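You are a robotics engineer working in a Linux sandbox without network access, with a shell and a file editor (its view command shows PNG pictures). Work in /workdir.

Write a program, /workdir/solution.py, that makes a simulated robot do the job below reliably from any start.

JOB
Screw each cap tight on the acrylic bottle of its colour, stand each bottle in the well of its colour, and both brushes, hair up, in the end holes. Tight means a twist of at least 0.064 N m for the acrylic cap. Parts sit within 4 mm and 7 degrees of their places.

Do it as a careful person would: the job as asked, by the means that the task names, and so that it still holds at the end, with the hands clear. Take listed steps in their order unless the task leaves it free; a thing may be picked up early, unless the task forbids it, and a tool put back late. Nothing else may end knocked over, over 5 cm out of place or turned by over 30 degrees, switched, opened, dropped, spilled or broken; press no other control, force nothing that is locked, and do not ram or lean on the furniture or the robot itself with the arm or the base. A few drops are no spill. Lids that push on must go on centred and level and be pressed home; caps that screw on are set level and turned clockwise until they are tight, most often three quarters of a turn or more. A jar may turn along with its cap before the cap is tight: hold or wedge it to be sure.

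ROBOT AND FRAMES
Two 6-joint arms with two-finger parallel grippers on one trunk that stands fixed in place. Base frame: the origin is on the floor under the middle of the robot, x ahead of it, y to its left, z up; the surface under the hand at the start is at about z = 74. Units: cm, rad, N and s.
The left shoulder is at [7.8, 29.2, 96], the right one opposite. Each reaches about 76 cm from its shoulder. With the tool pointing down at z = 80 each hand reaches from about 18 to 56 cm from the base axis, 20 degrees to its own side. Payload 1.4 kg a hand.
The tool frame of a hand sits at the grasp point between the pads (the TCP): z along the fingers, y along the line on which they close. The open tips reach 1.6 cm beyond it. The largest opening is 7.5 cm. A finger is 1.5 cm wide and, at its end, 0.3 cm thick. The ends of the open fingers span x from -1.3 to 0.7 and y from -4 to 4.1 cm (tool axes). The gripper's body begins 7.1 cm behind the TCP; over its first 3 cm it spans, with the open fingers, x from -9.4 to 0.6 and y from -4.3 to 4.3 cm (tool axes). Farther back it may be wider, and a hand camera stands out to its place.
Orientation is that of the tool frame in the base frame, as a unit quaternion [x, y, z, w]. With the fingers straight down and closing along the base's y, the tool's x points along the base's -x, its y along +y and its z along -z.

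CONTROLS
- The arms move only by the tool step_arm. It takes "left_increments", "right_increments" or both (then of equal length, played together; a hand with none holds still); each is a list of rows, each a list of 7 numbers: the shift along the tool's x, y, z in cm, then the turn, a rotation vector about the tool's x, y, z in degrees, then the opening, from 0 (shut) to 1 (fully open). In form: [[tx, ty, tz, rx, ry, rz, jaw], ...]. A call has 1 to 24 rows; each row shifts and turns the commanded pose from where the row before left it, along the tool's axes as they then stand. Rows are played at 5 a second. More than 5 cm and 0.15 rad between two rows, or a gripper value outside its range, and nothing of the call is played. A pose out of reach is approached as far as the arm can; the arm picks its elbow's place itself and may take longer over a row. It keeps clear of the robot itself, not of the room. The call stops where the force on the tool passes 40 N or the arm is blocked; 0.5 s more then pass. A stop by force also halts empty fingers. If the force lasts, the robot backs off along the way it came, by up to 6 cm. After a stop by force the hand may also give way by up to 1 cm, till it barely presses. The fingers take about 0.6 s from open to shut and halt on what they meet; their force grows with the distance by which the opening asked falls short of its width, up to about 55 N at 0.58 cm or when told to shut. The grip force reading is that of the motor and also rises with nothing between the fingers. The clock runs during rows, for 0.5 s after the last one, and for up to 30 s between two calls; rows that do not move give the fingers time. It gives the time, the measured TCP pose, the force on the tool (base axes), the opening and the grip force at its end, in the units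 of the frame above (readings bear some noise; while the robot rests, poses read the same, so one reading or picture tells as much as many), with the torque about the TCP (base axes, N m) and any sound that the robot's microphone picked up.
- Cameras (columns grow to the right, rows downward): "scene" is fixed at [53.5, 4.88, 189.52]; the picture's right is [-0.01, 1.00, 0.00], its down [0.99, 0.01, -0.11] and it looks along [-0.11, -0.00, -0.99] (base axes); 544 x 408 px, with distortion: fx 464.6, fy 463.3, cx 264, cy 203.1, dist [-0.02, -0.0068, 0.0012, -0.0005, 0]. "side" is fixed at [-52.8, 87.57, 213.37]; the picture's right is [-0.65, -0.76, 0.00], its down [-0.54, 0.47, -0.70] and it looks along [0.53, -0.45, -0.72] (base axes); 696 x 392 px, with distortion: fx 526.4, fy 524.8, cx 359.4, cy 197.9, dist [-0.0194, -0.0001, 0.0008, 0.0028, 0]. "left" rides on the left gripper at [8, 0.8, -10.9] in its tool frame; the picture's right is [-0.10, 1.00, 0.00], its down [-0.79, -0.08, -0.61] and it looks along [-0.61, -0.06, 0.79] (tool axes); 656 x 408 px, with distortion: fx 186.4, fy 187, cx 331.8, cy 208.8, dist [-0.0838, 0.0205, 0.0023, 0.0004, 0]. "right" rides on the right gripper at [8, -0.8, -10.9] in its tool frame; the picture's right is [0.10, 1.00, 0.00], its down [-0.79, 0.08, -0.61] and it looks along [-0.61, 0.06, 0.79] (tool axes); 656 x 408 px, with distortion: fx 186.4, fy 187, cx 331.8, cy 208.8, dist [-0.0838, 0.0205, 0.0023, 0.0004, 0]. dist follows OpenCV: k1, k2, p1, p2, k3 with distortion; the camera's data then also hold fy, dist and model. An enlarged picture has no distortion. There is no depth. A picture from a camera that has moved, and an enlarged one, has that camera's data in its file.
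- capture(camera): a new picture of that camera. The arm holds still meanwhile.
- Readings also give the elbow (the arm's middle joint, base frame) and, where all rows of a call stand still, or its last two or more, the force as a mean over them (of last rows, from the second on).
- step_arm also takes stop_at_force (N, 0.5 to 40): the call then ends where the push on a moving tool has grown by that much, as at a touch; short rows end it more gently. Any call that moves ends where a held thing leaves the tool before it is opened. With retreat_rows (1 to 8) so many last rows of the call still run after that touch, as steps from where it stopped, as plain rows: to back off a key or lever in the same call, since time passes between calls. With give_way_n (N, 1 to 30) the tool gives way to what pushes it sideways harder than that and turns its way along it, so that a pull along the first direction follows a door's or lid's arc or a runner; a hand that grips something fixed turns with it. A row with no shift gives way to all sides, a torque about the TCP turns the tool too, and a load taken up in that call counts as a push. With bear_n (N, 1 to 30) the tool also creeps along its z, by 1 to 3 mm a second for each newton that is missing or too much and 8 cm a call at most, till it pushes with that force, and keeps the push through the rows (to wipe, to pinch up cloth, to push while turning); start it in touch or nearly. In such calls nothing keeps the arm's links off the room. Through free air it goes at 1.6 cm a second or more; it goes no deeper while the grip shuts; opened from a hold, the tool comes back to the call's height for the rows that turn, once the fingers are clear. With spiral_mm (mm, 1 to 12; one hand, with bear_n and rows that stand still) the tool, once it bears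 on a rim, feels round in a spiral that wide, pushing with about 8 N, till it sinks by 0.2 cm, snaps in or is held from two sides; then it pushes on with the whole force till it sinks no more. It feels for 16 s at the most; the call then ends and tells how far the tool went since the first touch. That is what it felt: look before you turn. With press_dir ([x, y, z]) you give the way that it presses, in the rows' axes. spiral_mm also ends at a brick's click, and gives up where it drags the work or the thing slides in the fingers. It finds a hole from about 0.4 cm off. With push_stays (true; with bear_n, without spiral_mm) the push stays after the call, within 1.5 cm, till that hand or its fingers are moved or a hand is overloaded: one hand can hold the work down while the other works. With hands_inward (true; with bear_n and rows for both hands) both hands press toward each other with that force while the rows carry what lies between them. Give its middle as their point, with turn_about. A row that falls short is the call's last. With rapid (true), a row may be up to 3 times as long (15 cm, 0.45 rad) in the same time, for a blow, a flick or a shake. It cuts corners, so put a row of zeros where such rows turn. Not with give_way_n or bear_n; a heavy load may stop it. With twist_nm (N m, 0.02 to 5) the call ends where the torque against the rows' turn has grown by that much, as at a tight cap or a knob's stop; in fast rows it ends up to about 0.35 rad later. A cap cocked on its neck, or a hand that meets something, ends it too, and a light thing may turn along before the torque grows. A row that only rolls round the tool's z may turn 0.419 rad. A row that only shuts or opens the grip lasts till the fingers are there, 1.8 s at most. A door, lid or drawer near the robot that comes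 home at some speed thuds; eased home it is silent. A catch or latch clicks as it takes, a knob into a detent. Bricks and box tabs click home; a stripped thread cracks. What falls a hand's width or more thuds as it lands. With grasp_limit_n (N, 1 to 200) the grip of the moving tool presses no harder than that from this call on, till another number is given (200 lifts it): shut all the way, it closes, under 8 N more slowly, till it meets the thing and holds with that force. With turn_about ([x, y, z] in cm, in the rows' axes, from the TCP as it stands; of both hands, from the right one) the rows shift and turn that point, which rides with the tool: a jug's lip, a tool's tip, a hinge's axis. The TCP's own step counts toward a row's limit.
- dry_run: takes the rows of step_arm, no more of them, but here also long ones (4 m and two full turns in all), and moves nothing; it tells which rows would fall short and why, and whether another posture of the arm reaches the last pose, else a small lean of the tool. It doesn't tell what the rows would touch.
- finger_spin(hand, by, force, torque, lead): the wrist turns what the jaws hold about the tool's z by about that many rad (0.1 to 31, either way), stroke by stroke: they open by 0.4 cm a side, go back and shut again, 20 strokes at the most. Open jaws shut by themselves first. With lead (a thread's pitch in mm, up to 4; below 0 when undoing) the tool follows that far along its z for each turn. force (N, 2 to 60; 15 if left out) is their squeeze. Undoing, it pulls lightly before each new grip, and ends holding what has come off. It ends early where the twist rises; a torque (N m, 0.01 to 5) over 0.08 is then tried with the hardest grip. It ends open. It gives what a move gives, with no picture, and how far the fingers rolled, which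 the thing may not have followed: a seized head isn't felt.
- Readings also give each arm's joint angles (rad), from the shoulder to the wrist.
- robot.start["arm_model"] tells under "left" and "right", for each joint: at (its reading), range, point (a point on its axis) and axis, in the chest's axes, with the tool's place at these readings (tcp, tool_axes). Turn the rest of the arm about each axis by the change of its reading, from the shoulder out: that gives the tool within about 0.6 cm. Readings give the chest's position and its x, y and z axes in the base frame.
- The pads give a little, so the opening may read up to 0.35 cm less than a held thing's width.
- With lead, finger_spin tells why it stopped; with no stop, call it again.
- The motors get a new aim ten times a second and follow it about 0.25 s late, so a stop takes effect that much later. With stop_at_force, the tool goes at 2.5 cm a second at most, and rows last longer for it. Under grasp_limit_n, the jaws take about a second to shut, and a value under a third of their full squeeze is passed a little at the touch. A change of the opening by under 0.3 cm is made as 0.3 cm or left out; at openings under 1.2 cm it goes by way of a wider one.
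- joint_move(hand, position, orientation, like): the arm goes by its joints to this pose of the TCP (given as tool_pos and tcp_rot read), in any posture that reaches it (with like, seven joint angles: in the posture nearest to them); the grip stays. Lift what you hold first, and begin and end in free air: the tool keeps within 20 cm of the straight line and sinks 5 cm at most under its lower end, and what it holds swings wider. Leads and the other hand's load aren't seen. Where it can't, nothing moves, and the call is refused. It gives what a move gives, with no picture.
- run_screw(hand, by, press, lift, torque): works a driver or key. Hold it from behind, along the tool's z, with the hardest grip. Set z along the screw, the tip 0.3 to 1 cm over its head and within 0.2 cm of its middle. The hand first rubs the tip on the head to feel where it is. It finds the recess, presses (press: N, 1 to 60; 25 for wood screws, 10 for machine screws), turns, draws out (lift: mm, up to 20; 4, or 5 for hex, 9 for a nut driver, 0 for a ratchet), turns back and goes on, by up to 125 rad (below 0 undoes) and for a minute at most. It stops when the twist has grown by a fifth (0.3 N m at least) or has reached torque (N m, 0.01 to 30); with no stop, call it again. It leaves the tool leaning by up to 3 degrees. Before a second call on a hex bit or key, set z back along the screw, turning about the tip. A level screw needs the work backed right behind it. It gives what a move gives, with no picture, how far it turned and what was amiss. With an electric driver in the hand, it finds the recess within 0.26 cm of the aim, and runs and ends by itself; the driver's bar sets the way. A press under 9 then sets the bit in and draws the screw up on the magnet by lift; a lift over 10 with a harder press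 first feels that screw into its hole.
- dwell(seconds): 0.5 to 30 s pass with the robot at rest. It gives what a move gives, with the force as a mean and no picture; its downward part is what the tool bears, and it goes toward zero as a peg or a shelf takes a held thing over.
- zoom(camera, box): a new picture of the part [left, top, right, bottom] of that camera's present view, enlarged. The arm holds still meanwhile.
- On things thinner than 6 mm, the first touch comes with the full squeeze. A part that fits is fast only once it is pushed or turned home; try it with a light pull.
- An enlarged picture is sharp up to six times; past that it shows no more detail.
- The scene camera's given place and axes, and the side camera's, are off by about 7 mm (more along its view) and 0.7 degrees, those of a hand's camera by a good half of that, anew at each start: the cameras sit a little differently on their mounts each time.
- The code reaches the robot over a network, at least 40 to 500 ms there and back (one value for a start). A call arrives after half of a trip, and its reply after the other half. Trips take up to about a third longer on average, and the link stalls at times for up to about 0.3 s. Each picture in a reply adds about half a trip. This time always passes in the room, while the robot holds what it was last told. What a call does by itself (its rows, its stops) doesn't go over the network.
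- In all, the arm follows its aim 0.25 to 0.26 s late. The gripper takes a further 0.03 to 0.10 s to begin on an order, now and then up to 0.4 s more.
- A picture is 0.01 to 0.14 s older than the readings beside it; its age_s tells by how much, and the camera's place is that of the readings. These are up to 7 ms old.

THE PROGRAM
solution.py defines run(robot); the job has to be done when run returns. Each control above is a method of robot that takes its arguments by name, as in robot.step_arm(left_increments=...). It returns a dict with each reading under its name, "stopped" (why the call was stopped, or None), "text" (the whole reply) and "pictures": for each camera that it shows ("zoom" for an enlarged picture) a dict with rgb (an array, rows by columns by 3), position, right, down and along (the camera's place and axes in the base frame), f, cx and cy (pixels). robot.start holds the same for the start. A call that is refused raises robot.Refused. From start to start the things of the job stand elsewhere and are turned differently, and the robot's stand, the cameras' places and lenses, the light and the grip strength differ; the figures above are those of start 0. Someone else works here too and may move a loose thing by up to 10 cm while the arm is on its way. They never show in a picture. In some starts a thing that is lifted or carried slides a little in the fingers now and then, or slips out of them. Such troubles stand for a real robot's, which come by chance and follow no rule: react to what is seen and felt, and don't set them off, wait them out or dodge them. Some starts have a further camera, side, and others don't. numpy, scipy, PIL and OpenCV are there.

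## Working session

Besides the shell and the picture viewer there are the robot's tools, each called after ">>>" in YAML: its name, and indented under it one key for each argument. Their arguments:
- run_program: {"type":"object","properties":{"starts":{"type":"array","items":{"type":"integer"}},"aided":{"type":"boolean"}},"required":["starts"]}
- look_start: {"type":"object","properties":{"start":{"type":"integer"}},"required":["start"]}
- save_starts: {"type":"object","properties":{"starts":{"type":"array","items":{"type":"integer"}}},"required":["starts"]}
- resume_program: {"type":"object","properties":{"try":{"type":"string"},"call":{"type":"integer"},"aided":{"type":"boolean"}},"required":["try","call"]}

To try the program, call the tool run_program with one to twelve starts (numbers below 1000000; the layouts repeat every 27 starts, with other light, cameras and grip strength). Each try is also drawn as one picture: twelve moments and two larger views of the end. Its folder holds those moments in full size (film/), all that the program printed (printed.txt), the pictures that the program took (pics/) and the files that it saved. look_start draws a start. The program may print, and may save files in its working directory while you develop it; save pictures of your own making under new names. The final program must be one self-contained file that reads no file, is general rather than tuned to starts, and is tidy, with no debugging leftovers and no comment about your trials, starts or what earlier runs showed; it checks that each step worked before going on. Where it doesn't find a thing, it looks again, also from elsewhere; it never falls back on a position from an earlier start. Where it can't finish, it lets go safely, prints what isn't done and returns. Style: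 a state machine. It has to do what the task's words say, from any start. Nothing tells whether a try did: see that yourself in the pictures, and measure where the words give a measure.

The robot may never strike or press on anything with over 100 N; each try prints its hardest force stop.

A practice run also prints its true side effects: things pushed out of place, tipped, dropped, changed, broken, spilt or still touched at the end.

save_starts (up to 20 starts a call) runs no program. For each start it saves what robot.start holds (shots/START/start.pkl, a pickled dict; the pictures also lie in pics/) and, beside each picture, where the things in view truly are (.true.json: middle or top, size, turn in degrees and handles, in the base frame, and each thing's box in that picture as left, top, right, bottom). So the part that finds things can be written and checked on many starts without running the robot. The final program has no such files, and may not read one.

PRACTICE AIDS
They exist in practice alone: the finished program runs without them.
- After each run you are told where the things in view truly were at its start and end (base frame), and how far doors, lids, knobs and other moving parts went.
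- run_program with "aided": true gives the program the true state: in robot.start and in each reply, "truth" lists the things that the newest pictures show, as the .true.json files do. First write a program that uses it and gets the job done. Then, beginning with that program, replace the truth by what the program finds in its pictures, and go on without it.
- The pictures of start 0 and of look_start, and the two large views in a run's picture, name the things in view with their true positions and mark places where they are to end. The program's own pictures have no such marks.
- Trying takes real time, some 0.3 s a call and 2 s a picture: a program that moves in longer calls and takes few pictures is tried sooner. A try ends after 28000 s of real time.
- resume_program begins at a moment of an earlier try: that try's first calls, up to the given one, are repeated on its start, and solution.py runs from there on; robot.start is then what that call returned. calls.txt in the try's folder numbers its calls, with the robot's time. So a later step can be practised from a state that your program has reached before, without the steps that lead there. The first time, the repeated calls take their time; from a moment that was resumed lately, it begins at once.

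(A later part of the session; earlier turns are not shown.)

View /workdir/runs/039_start493/film.png

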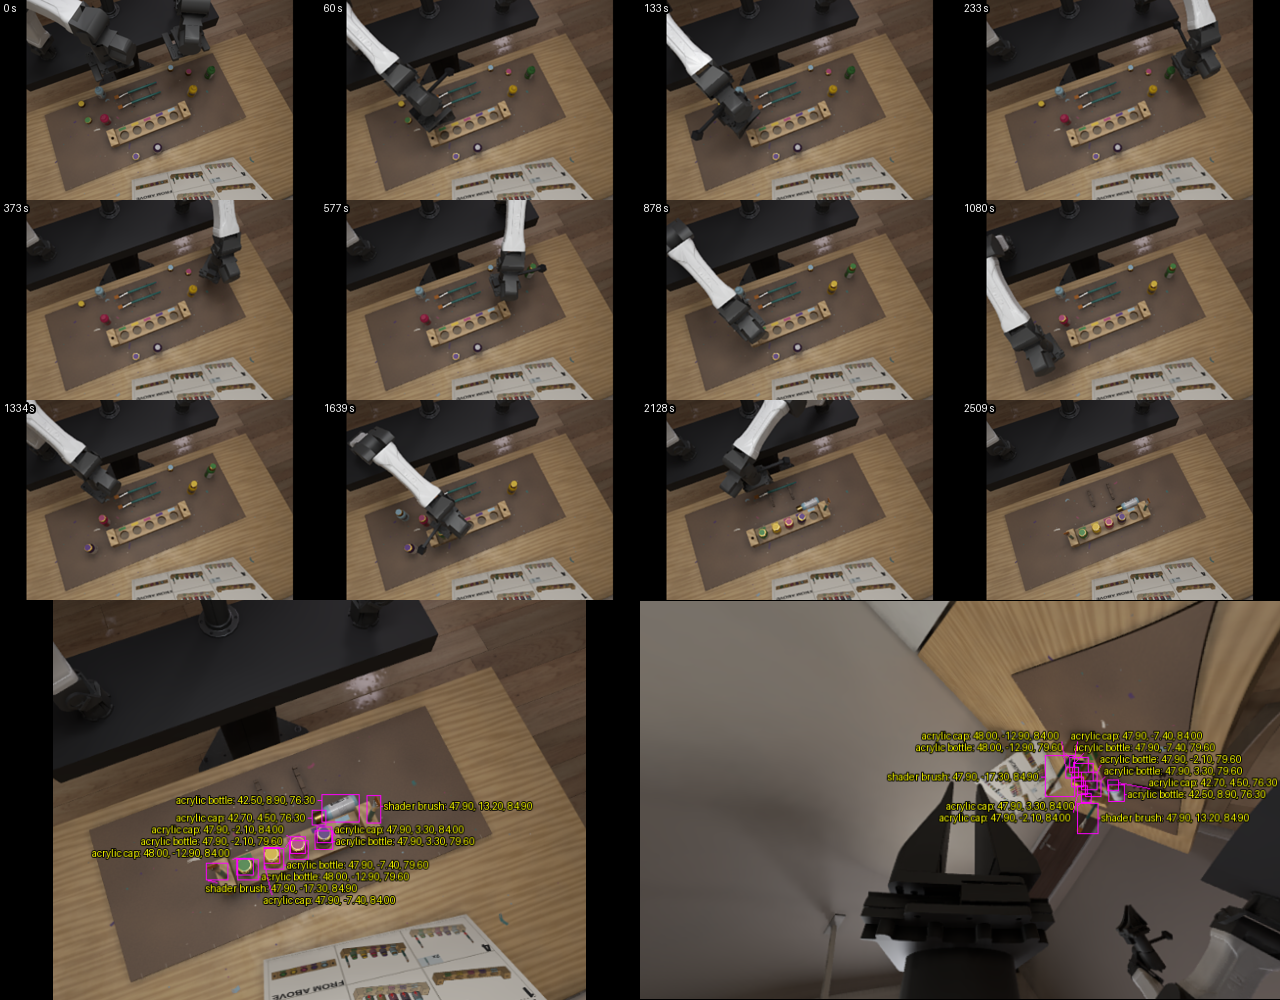

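```bash
cd /workdir && cat parts/70_planning*
```

```text
# ---------------------------------------------------------------- planning

BACK_OFF = 3.2                          # cm before a grasp
JAW_ROOM, RELEASE_ROOM = 1.6, 0.9       # cm by which the jaws are wider than a thing, before and after holding it
LEAST_ROOM, LEAST_CLEARANCE = 0.06, 0.15
TOWARD_CAMERA = unit([8, 0, -10.9])     # from the TCP, in tool axes
AZIMUTHS = degrees(0, 345, 15)
DRIFTS = np.vstack([np.zeros(3), 1.5 * about(2, AZIMUTHS[::3])[..., 0]])
TURNING_STEP = np.radians(10)
TUCKED = backward(1, arm_root(1) + [25, 0, 4], TOOL_DOWN)[1:]
PARKED = np.array([-1.18, -0.08, 1.68, 1.32, 0.59, -1.82])      # out at the side, with the camera on the board


@dataclass
class Transfer:
    """One way to take a thing to a goal."""
    arm: Arm
    thing: Thing
    goal: Thing
    held: Thing                         # the thing in tool axes
    width: float
    pick: np.ndarray                    # joint angles at the grasp
    cost: float
    onto: Thing = None                  # the bottle, if the goal is on its neck


def frame_of(axis):
    return np.stack([*across(axis), axis], -1)


def holds_of(thing):
    """Ways in which a thing can lie between the jaws: (the thing in tool axes, its width there, a cost)."""
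    axes = about(1, degrees(-175, 180, 5)) @ -UP
    end_on = (np.abs(axes @ TOWARD_CAMERA) > 0.87) & (thing.shape is not CAP)       # and thus hard to measure
    holds = []
    for height, depth, width, fee in thing.shape.grips:
        depths = depth + 0.53 * np.abs(axes[:, 2:]) * (depth == TIP_DEPTH)      # a slanted tip leads with its corner
        middles = depths * UP + (thing.shape.length / 2 - height) * axes
        holds += [(replace(thing, middle=middle, axis=axis), width, fee + 1.5 * hidden)
                  for middle, axis, hidden in zip(middles, axes, end_on)]
    return holds


def pose_to_hold(thing, held, axes):
    """The tool pose nearest to the given axes at which what is held coincides with a thing."""
    axes = turn_onto(axes @ held.axis, thing.axis) @ axes
    return thing.middle - axes @ held.middle, axes


def lifted(arm, tcp, height):
    """A TCP higher up, and drawn out from under the edge of the robot's bar."""
    free = (BAR_ROOM[-1].sum(0) + arm.shift)[0] + 2.2
    return tcp + height * UP + np.clip(free - tcp[..., :1], 0, 0.8 * height) * [1, 0, 0]


def best_poses(arm, thing, holds, spare, solids, strictness=1.0):
    """For each hold, the cost and the joint angles of the best way to have the hand on a thing."""
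    helds, widths, fees = (np.array(part)[:, None] for part in zip(*holds))
    frames = frame_of(np.array([held.axis for held in helds[:, 0]]))
    axes = frame_of(thing.axis) @ about(2, AZIMUTHS) @ inverse(frames)[:, None]
    tcp = thing.middle - apply(axes, np.array([held.middle for held in helds[:, 0]])[:, None])
    q = arm.joints(np.stack([tcp, tcp - BACK_OFF * axes[..., 2], lifted(arm, tcp, 4.5), lifted(arm, tcp, 8)]), axes)
    if thing.shape is not BRUSH or thing.tilt() > 0.5:
        q[3] = np.where(joint_room(q[3])[..., None] > joint_room(q[2])[..., None].clip(0, 0.3), q[3], q[2])
    room, lean = joint_room(q).min(0), np.arccos(np.clip(-axes[..., 2, 2], -1, 1))
    clear = np.zeros(room.shape)
    for width in np.unique(widths):
        trial = (room > strictness * LEAST_ROOM) & (lean < 1.6) & (widths == width)
        clear[trial] = np.vstack([clearance(arm, q[:, trial], width + spare, solids),
                                  clearance(arm, q[:1, trial], width - 0.15, solids),
                                  clearance(arm, q[:2, trial], width + spare, thing.solids())]).min(0)
    cost = (3 * np.maximum(0.3 - room, 0) + 0.7 * np.maximum(1.0 - clear, 0) + 0.25 * lean + 0.3 * lean ** 2
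            + 0.06 * np.abs(q[0, ..., 5]) + 0.1 * np.abs(q[0, ..., 4] - np.pi / 2) + fees)
    if thing.tilt() < 0.05 and thing.at(0)[2] > BOARD_Z + 0.4:      # necks and wells want a straight push
        cost += {CAP: 6, CAPPED: 2.5}.get(thing.shape, 0) * np.maximum(lean - 0.2, 0)
    cost = np.where(clear > strictness * LEAST_CLEARANCE, cost, np.inf)
    best = np.arange(len(holds)), cost.argmin(1)
    return cost[best], q[0][best]


def turning_arc(scene, arm, bottle, without):
    """Tool axes along a clockwise stroke round the cap of a bottle; None if there is little room for one."""
    outward = np.arctan2(*(bottle.middle - arm_root(arm.side))[1::-1])
    height, depth, width, _ = CAP_GRIP
    axes = tool_axes(outward - TURNING_STEP * np.arange(-12, 13), 0.0)
    q = arm.joints(bottle.at(CAP_TIGHT + height + depth + np.array([[0], [BACK_OFF]])), axes)
    free = joint_room(q).min(0) > 0.1
    free[free] = clearance(arm, q[0, free], width + JAW_ROOM, scene.obstacles(arm, without)) > 0.4
    runs = np.split(np.arange(len(free)), np.flatnonzero(np.diff(free)) + 1)
    longest = max(runs, key=lambda run: free[run].sum())
    return axes[longest[max(len(longest) // 2 - 8, 0):][:16]] if free[longest].sum() >= 13 else None


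def turners(scene, bottle, without):
    """The arms that can turn the cap of a bottle where it stands, each with its stroke, the best first."""
    if bottle.tilt() > 0.1 or scene.inside_board(bottle.middle) < 2.2:
        return []
    arcs = [(arm, turning_arc(scene, arm, bottle, without)) for arm in scene.arms]
    return sorted([(arm, arc) for arm, arc in arcs if arc is not None],
                  key=lambda option: 0.1 * abs(norm(bottle.middle - arm_root(option[0].side)) - 36) - len(option[1]))


def free_places(scene, thing, toward, count):
    """Free places on the board with their costs, the handiest for a thing on its way toward a point first."""
    feet = scene.on_board(np.arange(-13, 14, 2.0), np.arange(-36, 37, 2.0), BOARD_Z)
    solids = [solid for solid in scene.solids([thing]) if solid.half.max() < 30]
    room = np.min([solid.distance(feet + height * UP) for solid in solids for height in (0.5, 1.6)], axis=0)
    reach = [norm((feet - arm_root(side))[:, :2]) for side in (np.sign(thing.middle[1]), np.sign(toward[1]))]
    cost = (0.25 * np.maximum(7 - room, 0) + 0.15 * np.maximum(7 - scene.inside_board(feet), 0)
            + 0.1 * np.maximum(27 - feet[:, 0], 0) + 0.005 * (norm(feet - toward) + norm(feet - thing.middle)))
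    cost += sum(0.5 * np.maximum(16 - norm(feet - other.middle), 0) for other in scene.lost)
    order = np.argsort(cost + sum(0.05 * np.maximum(np.abs(r - 35) - 8, 0) for r in reach))
    chosen = []
    for i in order[room[order] > 3.4]:
        if len(chosen) < count and all(norm(feet[i] - other) > 5 for other, _ in chosen):
            chosen.append((feet[i], cost[i]))
    return chosen


def stopovers(scene, thing, toward):
    """Poses in which a thing can be set down, with their costs: first none, then standing ones, then lying ones."""
    yield []
    if thing.shape is not BRUSH:
        yield [(thing.put(foot), cost) for foot, cost in free_places(scene, thing, toward, 22)]
    solids = [solid for solid in scene.solids([thing]) if solid.half.max() < 30]
    lying = [(replace(thing, middle=foot + thing.shape.radius * UP, axis=axis), cost + 1)
             for foot, cost in free_places(scene, thing, toward, 7) for axis in about(2, AZIMUTHS[::3]) @ [1.0, 0, 0]]
    yield [(pose, cost) for pose, cost in lying if min(s.distance(pose.balls()[0]).min() for s in solids) > 2.5]


def next_transfer(scene, thing, toward, goal=None, suits=None):
    """The first step of the cheapest way to take a thing to a goal, or else to any free place that suits."""
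    holds = holds_of(thing)
    obstacles = [scene.obstacles(arm, [thing]) for arm in scene.arms]

    def ways(pose, spare):
        options = [best_poses(arm, pose, holds, spare, solids) for arm, solids in zip(scene.arms, obstacles)]
        return [np.concatenate(part) for part in zip(*options)]

    first, picks = ways(thing.righted(), JAW_ROOM)
    whims = np.random.default_rng(thing.failures).uniform(0, 0.4 * thing.failures, len(first))      # to try new holds
    poses, costs, fees, ends, best = [], [], [], [], None
    if goal is not None:
        poses, costs, fees, ends = [goal], [1.3 * ways(goal, RELEASE_ROOM)[0]], [0.0], [0.0]
    for more in stopovers(scene, thing, toward) if np.isfinite(first).any() else []:
        for pose, fee in more:
            poses, costs, fees = poses + [pose], costs + [ways(pose, JAW_ROOM)[0]], fees + [fee]
            ends.append(0.0 if goal is None and pose.tilt() < 0.1 and suits(pose) else np.inf)
        if not poses:
            continue
        table, left = np.array(costs), np.array(ends)
        for _ in range(2):
            left = np.minimum(left, (1 + (table[:, None] + table + whims).min(2) ** 2 + fees + left).min(1))
        total = 1 + (first + table + whims) ** 2 + (fees + left)[:, None]
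        place, way = np.unravel_index(total.argmin(), total.shape)
        if np.isfinite(total[place, way]):
            arm, hold = divmod(way, len(holds))
            best = Transfer(scene.arms[arm], thing, poses[place], *holds[hold][:2], picks[way], total[place, way])
            if best.cost < (12 if more or thing.shape is BRUSH else 2.8):
                break
    return best


def toward_capping(scene, bottle, cap):
    """The next transfer on the way to having a cap on its bottle, at a place where it can be turned."""
    def turnable(pose):
        return bool(turners(scene, pose, [bottle, cap]))

    if not turnable(bottle):
        return next_transfer(scene, bottle, bottle.middle if cap.middle is None else cap.middle, suits=turnable)
    if cap.is_askew():
        return next_transfer(scene, cap, bottle.middle, suits=lambda pose: True)
    goal = cap.put(bottle.at(CAP_SET))
    transfer = next_transfer(scene, cap, bottle.middle, goal)
    return transfer and replace(transfer, onto=bottle if transfer.goal is goal else None)


def toward_home(scene, thing):
    """The next transfer on the way to a bottle's well, or to the handier of the free holes."""
    free = [foot for foot in scene.homes(thing)
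            if all(solid.distance(foot + 7.5 * UP) > 0 for solid in scene.clutter([thing]))]
    transfers = [next_transfer(scene, thing, foot, thing.put(foot)) for foot in free]
    return min(filter(None, transfers), key=lambda transfer: transfer.cost, default=None)


def handiest(scene, arm, goals):
    """Of some goals with their costs, the best for what a hand holds, and the joint angles there."""
    solids, hold = scene.obstacles(arm), [(arm.load, arm.gap, 0.0)]
    goals = goals + [(replace(goal, middle=goal.middle + 0.3 * UP, axis=unit(UP + 0.45 * way)), fee + 0.9)
                     for goal, fee in goals if goal.shape is CAP and goal.tilt() < 0.01 and goal.at(0)[2] < BOARD_Z + 1
                     for way in about(2, AZIMUTHS[::3])[..., 0]]          # a cap set down askew drops onto its rim
    options = [(*best_poses(arm, goal, hold, RELEASE_ROOM, solids, 0.3), goal, fee) for goal, fee in goals]
    cost, q, goal, _ = min(options, key=lambda option: option[0][0] + option[3])
    if np.isinf(cost[0]):
        raise Trouble(f"the {arm.name} hand can't set down the {goal.shape.name} as it holds it")
    return goal, q[0]


def make_room(scene, plan, things):
    """A transfer that takes away a neighbour which keeps a plan for some things from working."""
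    def distance(other):
        return min(norm(other.middle - thing.middle) for thing in things if thing.middle is not None)

    def works_without(others):
        with scene.hiding(others):
            return plan(scene, *things) is not None

    near = sorted([other for other in scene.usable() if other not in things and not scene.is_home(other)
                   and distance(other) < 22], key=distance)
    if not near or not works_without(near):
        return None
    near = [other for other in near if works_without([other])] or near
    transfers = (next_transfer(scene, other, other.middle, suits=lambda pose: distance(pose) > 22) for other in near)
    return next(filter(None, transfers), None)


def rise(arm, q, height, drift=DRIFTS[0]):
    """Joint angles up from q, with a drift at first, until hand and load are above a height; None if out of reach."""
    tcp, axes = arm.pose(q)
    centres, radii = arm.balls(q, arm.opening, arm.load)
    lift = max(height - (centres[:, 2] - radii).min(), 0)
    lifts = np.linspace(0, lift, int(lift) + 2)[:, None, None]
    shifts = np.array(sorted(np.arange(-10, 16, 0.5), key=abs))[:, None] * unit((arm_root(arm.side) - tcp) * [1, 1, 0])
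    options = arm.joints(lifted(arm, tcp, lifts) + np.minimum(lifts / 3, 1) * drift + shifts, axes)
    room = np.minimum(joint_room(options), min(LEAST_ROOM, joint_room(q) - 0.005))
    way = options[np.arange(len(options)), room.argmax(1)]
    if room.max(1).min() < -0.3:
        return None
    return np.clip(way, np.minimum(JOINT_LOW + 0.01, q), np.maximum(JOINT_HIGH - 0.01, q))


def free_rise(arm, q, height, solids, least):
    """A rise that keeps a least clearance from the solids, straight up if possible; None if there is none."""
    ways = (rise(arm, q, height, drift) for drift in DRIFTS)
    return next((way for way in ways
                 if way is not None and clearance(arm, way, arm.opening, solids, arm.load).min() >= least), None)


def route(scene, arm, goal):
    """A path of joint angles to a goal: up, over everything, and down; None if there is none."""
    solids = scene.obstacles(arm) + scene.other_arms(arm)
    here, there = clearance(arm, np.array([arm.q, goal]), arm.opening, solids, arm.load)
    least = min(here - 0.1, there - 0.1, 0.2)
    for extra in (0, 2, 5, 9, 13) if there > -0.15 else ():
        up, down = (free_rise(arm, q, CEILING + extra, solids, least) for q in (arm.q, goal))
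        if up is None or down is None:
            continue
        tucked = [np.append(q[0], TUCKED + [-0.02 * extra, 0, 0, 0, 0]) for q in (up[-1], down[-1])]
        for stations in ([up[-1], down[-1]], [up[-1], (tucked[0] + tucked[1]) / 2, down[-1]],
                         [up[-1], *tucked, down[-1]]):
            over = np.vstack([np.linspace(a, b, 30) for a, b in zip(stations, stations[1:])])
            clear = clearance(arm, over, arm.opening, solids + [ceiling(CEILING - 1.5)], arm.load)
            if clear.min() > min(1.0, clear[0] - 0.05, clear[-1] - 0.05):
                return np.vstack([up, over, down[::-1]])
    return None


def viewpoints(scene, arm, target, distances, steepness, rng):
    """Joint angles, and the camera's places, at which a hand camera has a target in the clear part of its view."""
    count = 4000
    axes = tool_axes(rng.uniform(-2.2, 2.2, count), rng.uniform(-0.35, 1.2, count))
    axes = axes @ about(0, rng.uniform(-0.45, 0.45, count))
    eyes = target - axes @ unit([-0.2, 0, 1]) * rng.uniform(*distances, (count, 1))
    q = arm.joints(eyes - axes @ arm.camera.mount_place, axes)
    usable = np.flatnonzero((joint_room(q) > 0.15) & (unit(eyes - target)[:, 2] > steepness))[:500]
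    usable = usable[clearance(arm, q[usable], FULL_GAP, scene.obstacles(arm) + [ceiling(CEILING + 1)]) > 1.9]
    return q[usable], eyes[usable]
```

```bash
cd /workdir && cat parts/50_things* parts/60_scene*
```

```text
# ------------------------------------------------------------------ things


class Shape:
    """A solid of revolution. Places on it are given as (height above its foot, radius)."""

    def __init__(self, name, profile, lines, bodies, painted, grips, rim=None):
        self.name, self.profile, self.bodies = name, np.array(profile), bodies
        self.painted = np.array(painted)        # places, each with the range of sines of elevation from which it shows
        self.rim = rim                          # the height of the cap's rim, if it is a bottle with its cap on
        self.length, self.radius = self.profile.max(0)
        self.grips = np.array(grips)            # height on the shape, depth along the tool's z, width, cost
        steps = np.diff(self.profile, axis=0)
        normals = unit(np.stack([-steps[:, 1], steps[:, 0]], 1))
        sides = [(*(corner + part * step), step[1] / step[0], way)
                 for corner, step in zip(self.profile, steps) if step[0] > 0.25 and corner[1] + step[1] > 0
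                 for count in [int(step[0] / (0.2 + 0.04 * self.length)) + 1]
                 for part in (np.arange(count) + 0.5) / count for way in (-1, 1)]
        rims = [(*corner, *before, *after, corner[0] in lines, angle)
                for corner, before, after in zip(self.profile[1:], normals, normals[1:])
                if corner[0] in lines or dot(before, after) < 0.97
                for angle in np.linspace(0, 2 * np.pi, int(10 + 14 * corner[1]), endpoint=False)]
        self.sides, self.rims = np.array(sides).T, np.array(rims).T

    def outline(self, middle, axis, eye):
        """Points on the silhouette and on lines of the surface, their tangents, and which ones face the eye."""
        middle, axis = middle[..., None, :], axis[..., None, :]
        foot = middle - axis * self.length / 2
        above = dot(eye - foot, axis)
        aside = eye - foot - above[..., None] * axis
        height, radius, slope, way = self.sides
        cosine = (radius + slope * (above - height)) / np.maximum(norm(aside), 1e-3)
        sine = way * np.sqrt(np.maximum(1 - cosine ** 2, 0))
        out = cosine.clip(-1, 1)[..., None] * unit(aside) + sine[..., None] * np.cross(axis, unit(aside))
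        sides = foot + height[:, None] * axis + radius[:, None] * out, axis + slope[:, None] * out, np.abs(cosine) < 0.9

        height, radius, up_1, out_1, up_2, out_2, line, angle = self.rims
        first, second = across(axis)
        cosine, sine = np.cos(angle)[:, None], np.sin(angle)[:, None]
        out = cosine * first + sine * second
        up, outward = above - height, dot(aside, out) - radius
        faces_1, faces_2 = up_1 * up + out_1 * outward, up_2 * up + out_2 * outward
        seen = (faces_1 * faces_2 < 0) | ((line > 0) & (np.minimum(faces_1, faces_2) > 0.25 * np.hypot(up, outward)))
        rims = foot + height[:, None] * axis + radius[:, None] * out, cosine * second - sine * first, seen
        return tuple(np.concatenate(pair, -1 if pair[0].dtype == bool else -2) for pair in zip(sides, rims))

    def paint_points(self, middle, axis, eye):
        """Points on the coloured parts, and which of them face the eye."""
        middle, axis = middle[..., None, :], axis[..., None, :]
        height, radius, lowest, highest = np.repeat(self.painted, 3, 0).T
        angle, elevation = np.tile([-1.0, 0, 1], len(self.painted))[:, None], dot(unit(eye - middle), axis)
        toward = unit(eye - middle - dot(eye - middle, axis)[..., None] * axis)
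        out = np.cos(angle) * toward + np.sin(angle) * np.cross(axis, toward)
        return (middle + (height - self.length / 2)[:, None] * axis + radius[:, None] * out,
                (elevation >= lowest) & (elevation <= highest))


BODY_PROFILE = [(0, 0), (0, 1.5), (0.3, 1.75), (6.4, 1.75), (6.95, 1.63), (7.4, 1.32), (7.68, 0.97)]
CAP_PROFILE = [(0, 0), (0, 1.41), (1.4, 1.41), (1.95, 1.35), (2.1, 1.21), (2.11, 1.16), (2.12, 0)]
BODY_PAINT = [(0.4, 1.75, -1, -0.05), (6.7, 1.67, -0.3, 1), (7.1, 1.48, -0.1, 1)]
LABEL_HEIGHTS = 0.82, 6.16              # the edges of a bottle's label, which is white on half of its round
SHOULDER = 7.15                         # the height at which a bottle's body ends, to the eye
CAP_SET, CAP_TIGHT = 8.33, 7.73         # height of a cap's rim on its bottle, at both ends of the thread
CAP_GRIP, BODY_GRIP = (1.35, 0.9, 2.8, 0), (5.6, 0.7, 3.5, 0)
TIP_DEPTH = 1.33                        # of a grip with the very tips, which can take a brush off the board


def bottle_with_cap(rim):
    return Shape("bottle", BODY_PROFILE + [(rim - 0.02, 0.97)] + [(rim + s, r) for s, r in CAP_PROFILE[1:]],
                 lines=[rim + 2.11], bodies=[(0, 7.4, 1.75), (7.4, rim + 2.15, 1.41)],
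                 painted=BODY_PAINT + [(rim + 2.12, 0.6, 0.15, 1)],
                 grips=[(rim + 1.2, 0.9, 2.8, 0), BODY_GRIP], rim=rim)


CAP = Shape("cap", CAP_PROFILE, lines=[2.11], bodies=[(0, 2.12, 1.41)],
            painted=[(2.12, 0.6, 0.15, 1), (2.12, -0.6, 0.15, 1)], grips=[CAP_GRIP, (1.5, 1.1, 2.8, 0.4)])
BOTTLE = Shape("bottle", BODY_PROFILE + [(8.8, 0.95), (8.81, 0.81), (8.82, 0)], lines=[8.81],
               bodies=[(0, 7.4, 1.75), (7.4, 8.8, 1.0)], painted=BODY_PAINT, grips=[BODY_GRIP, (4.2, 0.7, 3.5, 0)])
SCREWING = [bottle_with_cap(rim) for rim in np.linspace(CAP_SET, CAP_TIGHT, 4)]
LOOSE, CAPPED = SCREWING[0], SCREWING[-1]
BOTTLES = [BOTTLE, LOOSE, CAPPED]
BRUSH = Shape("brush", [(0, 0), (0.03, 0.15), (0.2, 0.3), (2.5, 0.4), (5, 0.47), (11, 0.53), (13.48, 0.47),
                        (13.5, 0.46), (15, 0.42), (19.5, 0)], lines=[13.48],
              bodies=[(0, 15.5, 0.5), (15.5, 19.5, 0.85)],
              painted=[(height, 0.15, -1, 1) for height in (0.6, 2, 3.5, 5, 8, 10.5, 12, 13)],
              grips=[(10.0, 0.8, 1.05, 0), (11.0, 0.8, 1.05, 0.1), (8.0, 0.8, 1.05, 0.1), (10.0, 1.2, 1.05, 0.4),
                     (10.0, TIP_DEPTH, 1.05, 0.8)])


@dataclass(eq=False)
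class Thing:
    """A cap, bottle or brush. Its axis points from its foot to its top; `middle` is None while it is not found."""
    shape: Shape
    paint: int = None                   # the well that its colour belongs to
    middle: np.ndarray = None
    axis: np.ndarray = None
    capping: bool = False               # a bottle's cap has been set on it, but is not yet known to be tight
    turned: float = 0.0                 # rad by which that cap has been turned since
    moves: int = 0
    failures: int = 0

    def __str__(self):
        return "a brush" if self.shape is BRUSH else f"the {self.shape.name} of well {self.paint + 1}"

    def update(self, seen):
        self.shape, self.middle, self.axis = seen.shape, seen.middle, seen.axis

    def looks(self):
        """The shapes that it may have by now."""
        return BOTTLES if self.capping else [self.shape]

    def shaped(self, shape):
        return replace(self, shape=shape).put(self.at(0), self.axis)

    def at(self, height):
        return self.middle + (np.asarray(height, float)[..., None] - self.shape.length / 2) * self.axis

    def put(self, foot, axis=UP):
        """The thing as it would be with its foot at a place."""
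        return replace(self, middle=foot + axis * self.shape.length / 2, axis=axis)

    def carried(self, tcp, axes):
        """A thing given in tool axes, in the base frame."""
        return replace(self, middle=tcp + axes @ self.middle, axis=axes @ self.axis)

    def seen_from(self, tcp, axes):
        return replace(self, middle=(self.middle - tcp) @ axes, axis=self.axis @ axes)

    def tilt(self):
        return angle_between(self.axis, UP)

    def is_askew(self):
        """Whether it is a cap that leans on an edge, and would drop onto its rim on a level place."""
        return self.shape is CAP and 0.1 < self.tilt() < 0.6

    def is_overturned(self):
        return self.shape is CAP and self.tilt() > 1.2

    def is_lying(self):
        """Whether it is a bottle or a brush that lies on its side."""
        return self.shape is not CAP and abs(self.axis[2]) < 0.55

    def righted(self):
        return replace(self, axis=UP) if self.is_askew() else self

    def distance(self, points):
        """Negative for points well inside the thing itself."""
        height = (points - self.at(0)) @ self.axis
        return norm(points - self.at(height)) - np.interp(height, *self.shape.profile.T, left=0, right=0) + 0.03

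    def solids(self, margin=0.0):
        axes = np.column_stack([*across(self.axis), self.axis])
        return [Solid(self.at((low + high) / 2), axes, np.array([radius, radius, (high - low) / 2]) + margin, True)
                for low, high, radius in self.shape.bodies]

    def balls(self):
        radius = max(self.shape.radius, 0.8)
        heights = np.linspace(0.5 * radius, self.shape.length - 0.5 * radius, int(self.shape.length / radius) + 1)
        return self.at(heights), np.full(len(heights), 1.1 * radius)

    def corners(self, margin):
        reach = self.shape.radius + margin
        return np.vstack([cube(end, reach) for end in self.at([self.shape.radius, min(self.shape.length - 1, 14)])])
# ------------------------------------------------------------------- scene

BOARD_HALF, BOARD_OFFSET = np.array([16.5, 40.0, 0.3]), -4.6
REST_HEIGHT, REST_BARS = 1.17, [4.1, 12.9]     # the rest on which the brushes lie, and where its bars cross them
BAR = np.array([(3.5, 0, 82.9), (13.05, 44.3, 3.3)])       # middle and half sizes of the bar that carries the arms
BAR_ROOM = np.array([[(3.5, 0, 82.2), (13.1, 44.5, 3.4)], [(3.5, 0, 83.85), (13.7, 44.5, 2.35)]])   # barred to them
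BAR_SHADOW = 5.5                        # cm from the bar within which the board's edge is too faint to go by
LEAFLET_HALF, LEAFLET_LEAN = 21.0, 0.35         # half the width of the leaflet behind the board, and its lean
CEILING = 86.0                          # above all that stands on the board, except for the brushes
MOST_FAILURES = 6                       # after so many, a thing is left alone
EVERYWHERE = np.array([300.0, 300.0, 50.0])


class Scene:
    """What is known of the workplace."""

    def __init__(self, arms):
        self.arms, self.stand, self.board, self.hues, self.rests = arms, None, None, None, []
        self.caps = [Thing(CAP, paint) for paint in range(5)]
        self.bottles = [Thing(BOTTLE, paint) for paint in range(5)]
        self.brushes = [Thing(BRUSH), Thing(BRUSH)]
        self.lost = []                  # things as they were last known, if they have gone missing since the survey
        self.leaflet = None             # the space that it takes up, once it has been measured

    def things(self):
        """A cap that is on its bottle counts as part of it."""
        loose = [cap for cap, bottle in zip(self.caps, self.bottles) if bottle.shape is BOTTLE]
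        return self.bottles + self.brushes + loose

    def missing(self):
        return [thing for thing in self.things() if thing.middle is None]

    def lose(self, thing):
        self.lost.append(replace(thing))
        thing.middle = None

    def usable(self):
        return [thing for thing in self.things() if thing.middle is not None and thing.failures < MOST_FAILURES]

    @contextmanager
    def hiding(self, things):
        """The scene as it would be without some things."""
        places = [thing.middle for thing in things]
        for thing in things:
            thing.middle = None
        try:
            yield
        finally:
            for thing, place in zip(things, places):
                thing.middle = place

    def homes(self, thing):
        """Where the foot of a thing may be at the end."""
        return {CAPPED: self.stand.wells()[thing.paint or 0][None], BRUSH: self.stand.holes()}.get(thing.shape, [])

    def is_home(self, thing):
        return thing.middle is not None and thing.tilt() < 0.12 and any(
            norm(thing.at(0) - foot) < 0.9 for foot in self.homes(thing))

    def lay_rests(self):
        """Put in the bars of the rest under the brushes that lie on it."""
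        for brush in self.brushes:
            if brush.middle is not None and brush.tilt() > 1.4 and brush.middle[2] > BOARD_Z + REST_HEIGHT \
                    and all(rest.distance(brush.at(REST_BARS)).min() > 1.0 for rest in self.rests):
                axes = about(2, np.arctan2(brush.axis[1], brush.axis[0]))
                self.rests += [Solid(bar * [1, 1, 0] + BOARD_Z * UP, axes, np.array([0.55, 2.4, 1.65]))
                               for bar in brush.at(REST_BARS)]

    def lay_board(self):
        self.board = Solid(self.stand.at([BOARD_OFFSET, 0, -BOARD_HALF[2]]), self.stand.axes, BOARD_HALF)

    def on_board(self, x, y, z):
        return self.board.centre * [1, 1, 0] + np.stack(grid(x, y, z), 1) @ self.board.axes.T

    def inside_board(self, points):
        """How far points lie inside the board's rim."""
        return (BOARD_HALF - np.abs((points - self.board.centre) @ self.board.axes))[..., :2].min(-1)

    def support(self, points):
        return np.where(self.inside_board(points) > 0, BOARD_Z, TABLE_Z)

    def settled(self, thing):
        """A thing that stands about upright on the board or the table, or a brush that lies there, set exactly so."""
        if thing.shape is BRUSH and abs(thing.axis[2]) < 0.1:
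            floors = self.support(thing.at(REST_BARS))
            if floors[0] == floors[1] and thing.middle[2] < floors[0] + REST_HEIGHT:
                return replace(thing, middle=np.append(thing.middle[:2], floors[0] + BRUSH.radius),
                               axis=unit(thing.axis * [1, 1, 0]))
        foot = thing.at(0) * [1, 1, 0] + self.support(thing.at(0)) * UP
        return thing.put(foot) if thing.tilt() < 0.1 and norm(foot - thing.at(0)) < 0.35 else thing

    def bears(self, thing):
        """Whether a thing can stay as it is: on end, or with something under both halves and not sunk in."""
        points = thing.at(np.linspace(0.05, 0.95, 12) * thing.shape.length)
        gaps = np.min([solid.distance(points) for solid in self.solids([thing])], axis=0) - thing.shape.radius
        borne = max(gaps[:6].min(), gaps[6:].min()) < REST_HEIGHT + 0.6
        return abs(thing.axis[2]) > 0.95 or borne and (points[:, 2] - self.support(points)).min() > -0.4

    def bar(self):
        return Solid(BAR[0] + np.mean([arm.shift for arm in self.arms], axis=0), np.eye(3), BAR[1])

    def solids(self, without=()):
        """The table, all that stands on it, and the robot's bar above it."""
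        found = [ceiling(TABLE_Z), self.bar()] + self.rests
        if self.stand is not None:
            found += [self.board] + self.stand.solids()
        return found + self.clutter(without)

    def clutter(self, without=()):
        return [solid for thing in self.things() if thing.middle is not None and thing not in without
                for solid in thing.solids()]

    def room_at(self, point):
        """How far a point is from anything known but the brushes' rest."""
        return min(solid.distance(point) for solid in self.solids() if solid not in self.rests)

    def depth_of(self, goal):
        """How far the foot of a thing at a goal lies below the rim of a well, a hole or a neck."""
        return next(rise for rise in np.arange(0, 20, 0.05) if self.room_at(goal.at(0) + (rise + 0.02) * UP) > 0)

    def landmarks(self, eye):
        """Points on the edges of the stand and the board that an eye can see, and their tangents."""
        corners = self.on_board(*np.outer(BOARD_HALF[:2], [-1, 1]), BOARD_Z)[[0, 1, 3, 2, 0]]
        edges = [self.stand.edges(eye)]
        for start, end in zip(corners, corners[1:]):
            drop = (BOARD_Z - TABLE_Z) * UP * (np.cross(end - start, eye - start)[2] > 0)
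            edges.append(straight_edge(start - drop, end - drop, int(norm(end - start))))
        points, tangents = (np.vstack(part) for part in zip(*edges))
        seen = in_sight(points, eye, self.solids()) & (self.bar().distance(points) > BAR_SHADOW)
        return points[seen], tangents[seen]

    def backdrop(self):
        """The space behind the board where the leaflet stands or, for all that is known, may stand."""
        if self.board is None:
            return Solid(np.array([100.0, 0, 75]), np.eye(3), np.array([50.0, 150, 30]))
        return self.leaflet or leaning_wall(self.on_board(BOARD_HALF[0] + 1.8, 0, TABLE_Z)[0], self.stand.yaw, 150)

    def is_behind_board(self, thing):
        return thing.middle is not None and self.backdrop().distance(thing.at([0, thing.shape.length])).min() < 1.0

    def obstacles(self, arm, without=()):
        """All that an arm has to keep clear of while the other one is parked."""
        feet = [Solid(arm_root(side) + arm.shift - 12 * UP, np.eye(3), np.array([5.5, 5.5, height]), True)
                for side, height in ((arm.side, 17), (-arm.side, 28))]
        lost = [solid for thing in self.lost for solid in thing.solids()]
        return self.solids(without) + lost + feet + barred(arm) + [self.backdrop()]

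    def other_arms(self, arm):
        return [Solid(centre, np.eye(3), np.full(3, radius), True)
                for other in self.arms if other is not arm and not other.parked
                for centre, radius in zip(*other.balls(other.q, other.gap)) if radius > 0.4]


def ceiling(height):
    return Solid(np.array([0, 0, height - EVERYWHERE[2]]), np.eye(3), EVERYWHERE)


def leaning_wall(foot, yaw, half_width):
    """The space behind a face that leans back like the leaflet's."""
    axes = about(2, yaw) @ about(1, LEAFLET_LEAN)
    return Solid(foot + axes @ [40, 0, 14], axes, np.array([40.0, half_width, 15]))


def barred(arm):
    """The space round the bar that the robot keeps an arm out of."""
    return [Solid(middle + arm.shift, np.eye(3), half) for middle, half in BAR_ROOM]


def clearance(arm, q, gap, solids, load=None):
    """For each set of joint angles, how near the arm comes to the solids; 2 stands for anything more."""
    centres, radii = arm.balls(q, gap, load)
    centres = np.ascontiguousarray(np.moveaxis(centres, -2, 0)).reshape(len(radii), -1, 3)
    gaps = np.full(centres.shape[1], 2.0)
    if len(gaps):
        low, high = centres.min(1) - radii[:, None] - 2, centres.max(1) + radii[:, None] + 2
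        for solid in solids:
            reach = np.abs(solid.axes) @ solid.half
            near = np.all((low < solid.centre + reach) & (high > solid.centre - reach), -1)
            if near.any():
                gaps = np.minimum(gaps, (solid.distance(centres[near]) - radii[near, None]).min(0))
    return gaps.reshape(np.shape(q)[:-1])


def in_sight(points, eye, solids):
    steps = np.minimum(0.3 * 1.18 ** np.arange(30), 0.9 * norm(eye - points)[..., None])
    rays = points[..., None, :] + steps[..., None] * unit(eye - points)[..., None, :]
    clear = np.ones(points.shape[:-1], bool)
    for solid in solids:
        clear &= solid.distance(rays).min(-1) > -0.03
    return clear
```

```bash
cd /workdir && cat parts/30_stand* | head -90; cat dev/t_plan.py; cat dev/t_show.py | head -40
```

```text
# ------------------------------------------------------------------- stand

# The stand's own frame: x across it and away from the colour marks, y along it, z up from its foot.
STAND_HALF = np.array([3.2, 16.8])
DECK_HEIGHT, POST_HEIGHT, POST_INSIDE = 3.2, 6.6, 13.8
WELL_RADIUS, HOLE_RADIUS, ROW_X, HOLE_Y = 1.8, 0.54, 0.4, 15.3
WELL_FLOOR, HOLE_FLOOR = 0.6, 0.6
WELL_YS = 5.4 * np.arange(-2, 3)
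MARK_XS, MARK_ZS, MARK_HALF = (-2.86, -1.78), (1.32, 2.72), 1.495


def stand_edges():
    """Points on the stand's edges, with their tangents and the normals of their faces."""
    edges = []

    def frame(corners, counts, normal):
        for i in range(4):
            edges.append(straight_edge(corners[i], corners[(i + 1) % 4], counts[i % 2]) + (normal,))

    side, end = STAND_HALF
    for y in WELL_YS:
        low, high = y - MARK_HALF, y + MARK_HALF
        edges.append(level_circle([ROW_X, y, DECK_HEIGHT], WELL_RADIUS, 24) + (UP,))
        frame([[x, b, DECK_HEIGHT] for x, b in zip(np.repeat(MARK_XS, 2), (low, high, high, low))], (4, 3), UP)
        frame([[-side, b, z] for z, b in zip(np.repeat(MARK_ZS, 2), (low, high, high, low))], (4, 3), [-1, 0, 0])
    for s in (-1, 1):
        edges.append(level_circle([ROW_X, s * HOLE_Y, POST_HEIGHT], HOLE_RADIUS, 16) + (UP,))
        frame([[x, s * y, POST_HEIGHT] for x, y in ((-side, POST_INSIDE), (side, POST_INSIDE), (side, end),
                                                    (-side, end))], (10, 6), UP)
        edges.append(straight_edge([s * side, -13, DECK_HEIGHT], [s * side, 13, DECK_HEIGHT], 24) + (UP,))
    return (np.vstack([e[0] for e in edges]), np.vstack([e[1] for e in edges]),
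            np.vstack([np.tile(e[2], (len(e[0]), 1)) for e in edges]))


class Stand:
    POINTS, TANGENTS, NORMALS = stand_edges()

    def __init__(self, x, y, yaw, z=BOARD_Z):
        self.origin, self.yaw, self.axes = np.array([x, y, z]), yaw, about(2, yaw)

    def at(self, local):
        return self.origin + np.asarray(local, float) @ self.axes.T

    def local(self, points):
        return (points - self.origin) @ self.axes

    def corners(self, margin):
        x, y = STAND_HALF + margin
        return self.at(np.stack(grid([-x, x], [-y, y], [0, POST_HEIGHT]), 1))

    def solids(self):
        side, end = STAND_HALF
        posts = [([0, way * (POST_INSIDE + end) / 2, POST_HEIGHT / 2], [side, (end - POST_INSIDE) / 2, POST_HEIGHT / 2])
                 for way in (-1, 1)]
        return [Solid(self.at(centre), self.axes, np.array(half))
                for centre, half in posts + [([0, 0, DECK_HEIGHT / 2], [side, end, DECK_HEIGHT / 2])]]

    def edges(self, eye):
        """Points on the edges that face an eye, and their tangents."""
        facing = dot(unit(self.local(eye) - self.POINTS), self.NORMALS) > 0.2
        return self.at(self.POINTS[facing]), self.TANGENTS[facing] @ self.axes.T

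    def wells(self):
        return self.at(np.stack(grid(ROW_X, WELL_YS, WELL_FLOOR), 1))

    def holes(self):
        return self.at(np.stack(grid(ROW_X, [-HOLE_Y, HOLE_Y], HOLE_FLOOR), 1))

    def hues(self, views):
        """The colours of the marks at the wells, as directions of tint."""
        marks = self.at(np.stack(grid(np.mean(MARK_XS), WELL_YS, DECK_HEIGHT), 1))
        tints = [np.where(view.shows(view.project(marks))[:, None], sample(view.tint, view.project(marks)), np.nan)
                 for view in views]
        return unit(np.nanmedian(tints, axis=0))

    def slips(self):
        """Shifts by one well, which leave the stand looking much the same."""
        return WELL_YS[1:4, None] * self.axes[:, 1]


def stand_candidates(view):
    """Likely poses of the stand, from a map of the view at the height of its deck."""
    cell = 0.4
    xs, ys = np.arange(0, 100, cell), np.arange(-75, 75, cell)
    ground = np.stack(np.meshgrid(xs, ys, [BOARD_Z + DECK_HEIGHT], indexing="ij"), -1)[:, :, 0]
    chart = sample(view.smooth(max(0.3, 0.35 * cell * view.scale_at(ground[125, 187]))), view.project(ground))
    chart = np.log(chart[..., 0])
    span = np.arange(-50, 51) * cell
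    u, v = np.meshgrid(span, span, indexing="ij")
    found = []
import sys,time; sys.path.insert(0,'/workdir/dev')
from ld import *
def prep(s):
    sc=true_scene(s)
    for c in sc.caps:
        if c.tilt()>0.05:
            l=(c.middle-sc.board.centre)@sc.board.axes
            out=sc.board.axes@([np.sign(l[0]),0,0] if BOARD_HALF[0]-abs(l[0])<BOARD_HALF[1]-abs(l[1]) else [0,np.sign(l[1]),0])
            t=c.tilt(); c.axis=np.cos(t)*UP+np.sin(t)*out
    sc.lay_rests()
    for a in sc.arms: a.q=PARKED; a.parked=True
    return sc
def desc(t):
    tcp,ax=t.arm.pose(t.pick)
    return '%s%s %s cost %.2f lean %.0f th %.0f from %s -> %s %s%s'%(t.thing.shape.name,t.thing.paint,t.arm.name[0],t.cost,np.degrees(np.arccos(-ax[2,2])),-np.degrees(np.arctan2(t.held.axis[0],-t.held.axis[2])),t.thing.middle,t.goal.at(0),'LYING' if t.goal.tilt()>1 else '','ONTO' if t.onto else '')
_mr=lib.make_room
def mr(*a):
    r=_mr(*a); print('     make room',r is not None,[str(t) for t in a[2]]); return r
lib.make_room=mr
def dry(t,sc):
    """the routes that the transfer needs"""
    a=t.arm; w=object.__new__(Worker); w.scene=sc
    def go(q):
        if route(sc,a,q) is None: raise Trouble('no route')
        a.q=q
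    tcp,axes=a.pose(t.pick); q=a.joints(tcp-BACK_OFF*axes[:,2],axes)
    way=rise(a,q,CEILING)
    if way is None: raise Trouble('no way down')
    go(way[-1]); a.opening=a.gap=t.width+JAW_ROOM; go(q); a.q=t.pick; a.opening=0; a.gap=t.width; a.load=t.held
    with sc.hiding([t.thing]):
        goal,q=handiest(sc,a,[(t.goal,0)]); tcp,axes=a.pose(q); above=a.joints(tcp+w.hover(goal)*UP,axes)
        way=rise(a,above,CEILING)
        if way is None: raise Trouble('no way down 2')
        go(way[-1]); go(above)
    a.load=None; a.opening=a.gap=t.width+RELEASE_ROOM; a.q=a.joints(tcp-BACK_OFF*axes[:,2],axes)
    commit(t); go(PARKED)
def commit(t):
    if t.onto: t.onto.update(t.onto.shaped(LOOSE)); t.onto.capping=True; t.thing.middle=None
    else: t.thing.update(t.goal)
def play(sc,limit=60,say=print):
    job=object.__new__(Job); job.scene=sc; n=0
    for it in range(limit):
        st=job.choose()
        if st is State.TIGHTEN:
            b=job.subject; b.update(b.shaped(CAPPED)); b.capping=False
        elif st is State.PICK:
            t=job.transfer; say('    ',desc(t)); n+=1
            try: dry(t,sc)
            except Trouble as e:
                say('     TROUBLE',e); t.thing.failures+=1; a=t.arm; a.load=None; a.q=PARKED; a.opening=a.gap=5
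        else: break
    return n,job.undone()
if __name__=='__main__':
  for s in map(int,sys.argv[1:]):
    t0=time.time(); sc=prep(s); print('== start',s,sc.stand.origin,np.degrees(sc.stand.yaw))
    n,u=play(sc)
    for l in u: print('NONE',l)
    print('   time %.1f n %d'%(time.time()-t0,n),flush=True)
import sys; sys.path.insert(0,'/workdir/dev')
from t_rec import *
ims=[];labs=[]
for a in sys.argv[1:]:
    run,c=a.split(':'); c=int(c); R=records(run)
    rs=[r for r in R if r['views'][0].call==c and np.min(r['slack'])<.01]
    for name in sorted({r['thing'].shape.name for r in rs}):
        r=max([r for r in rs if r['thing'].shape.name==name],key=lambda r:r['share']); v=hydrate(run,r['views'][0])
        ims.append(show(v,r['out'],r['solids'])); labs.append('%s %.2f %.0fpx/cm'%(a[-10:],r['share'],v.scale_at(r['out'].middle)))
tile(ims,3,'view/a.png',labs)
```

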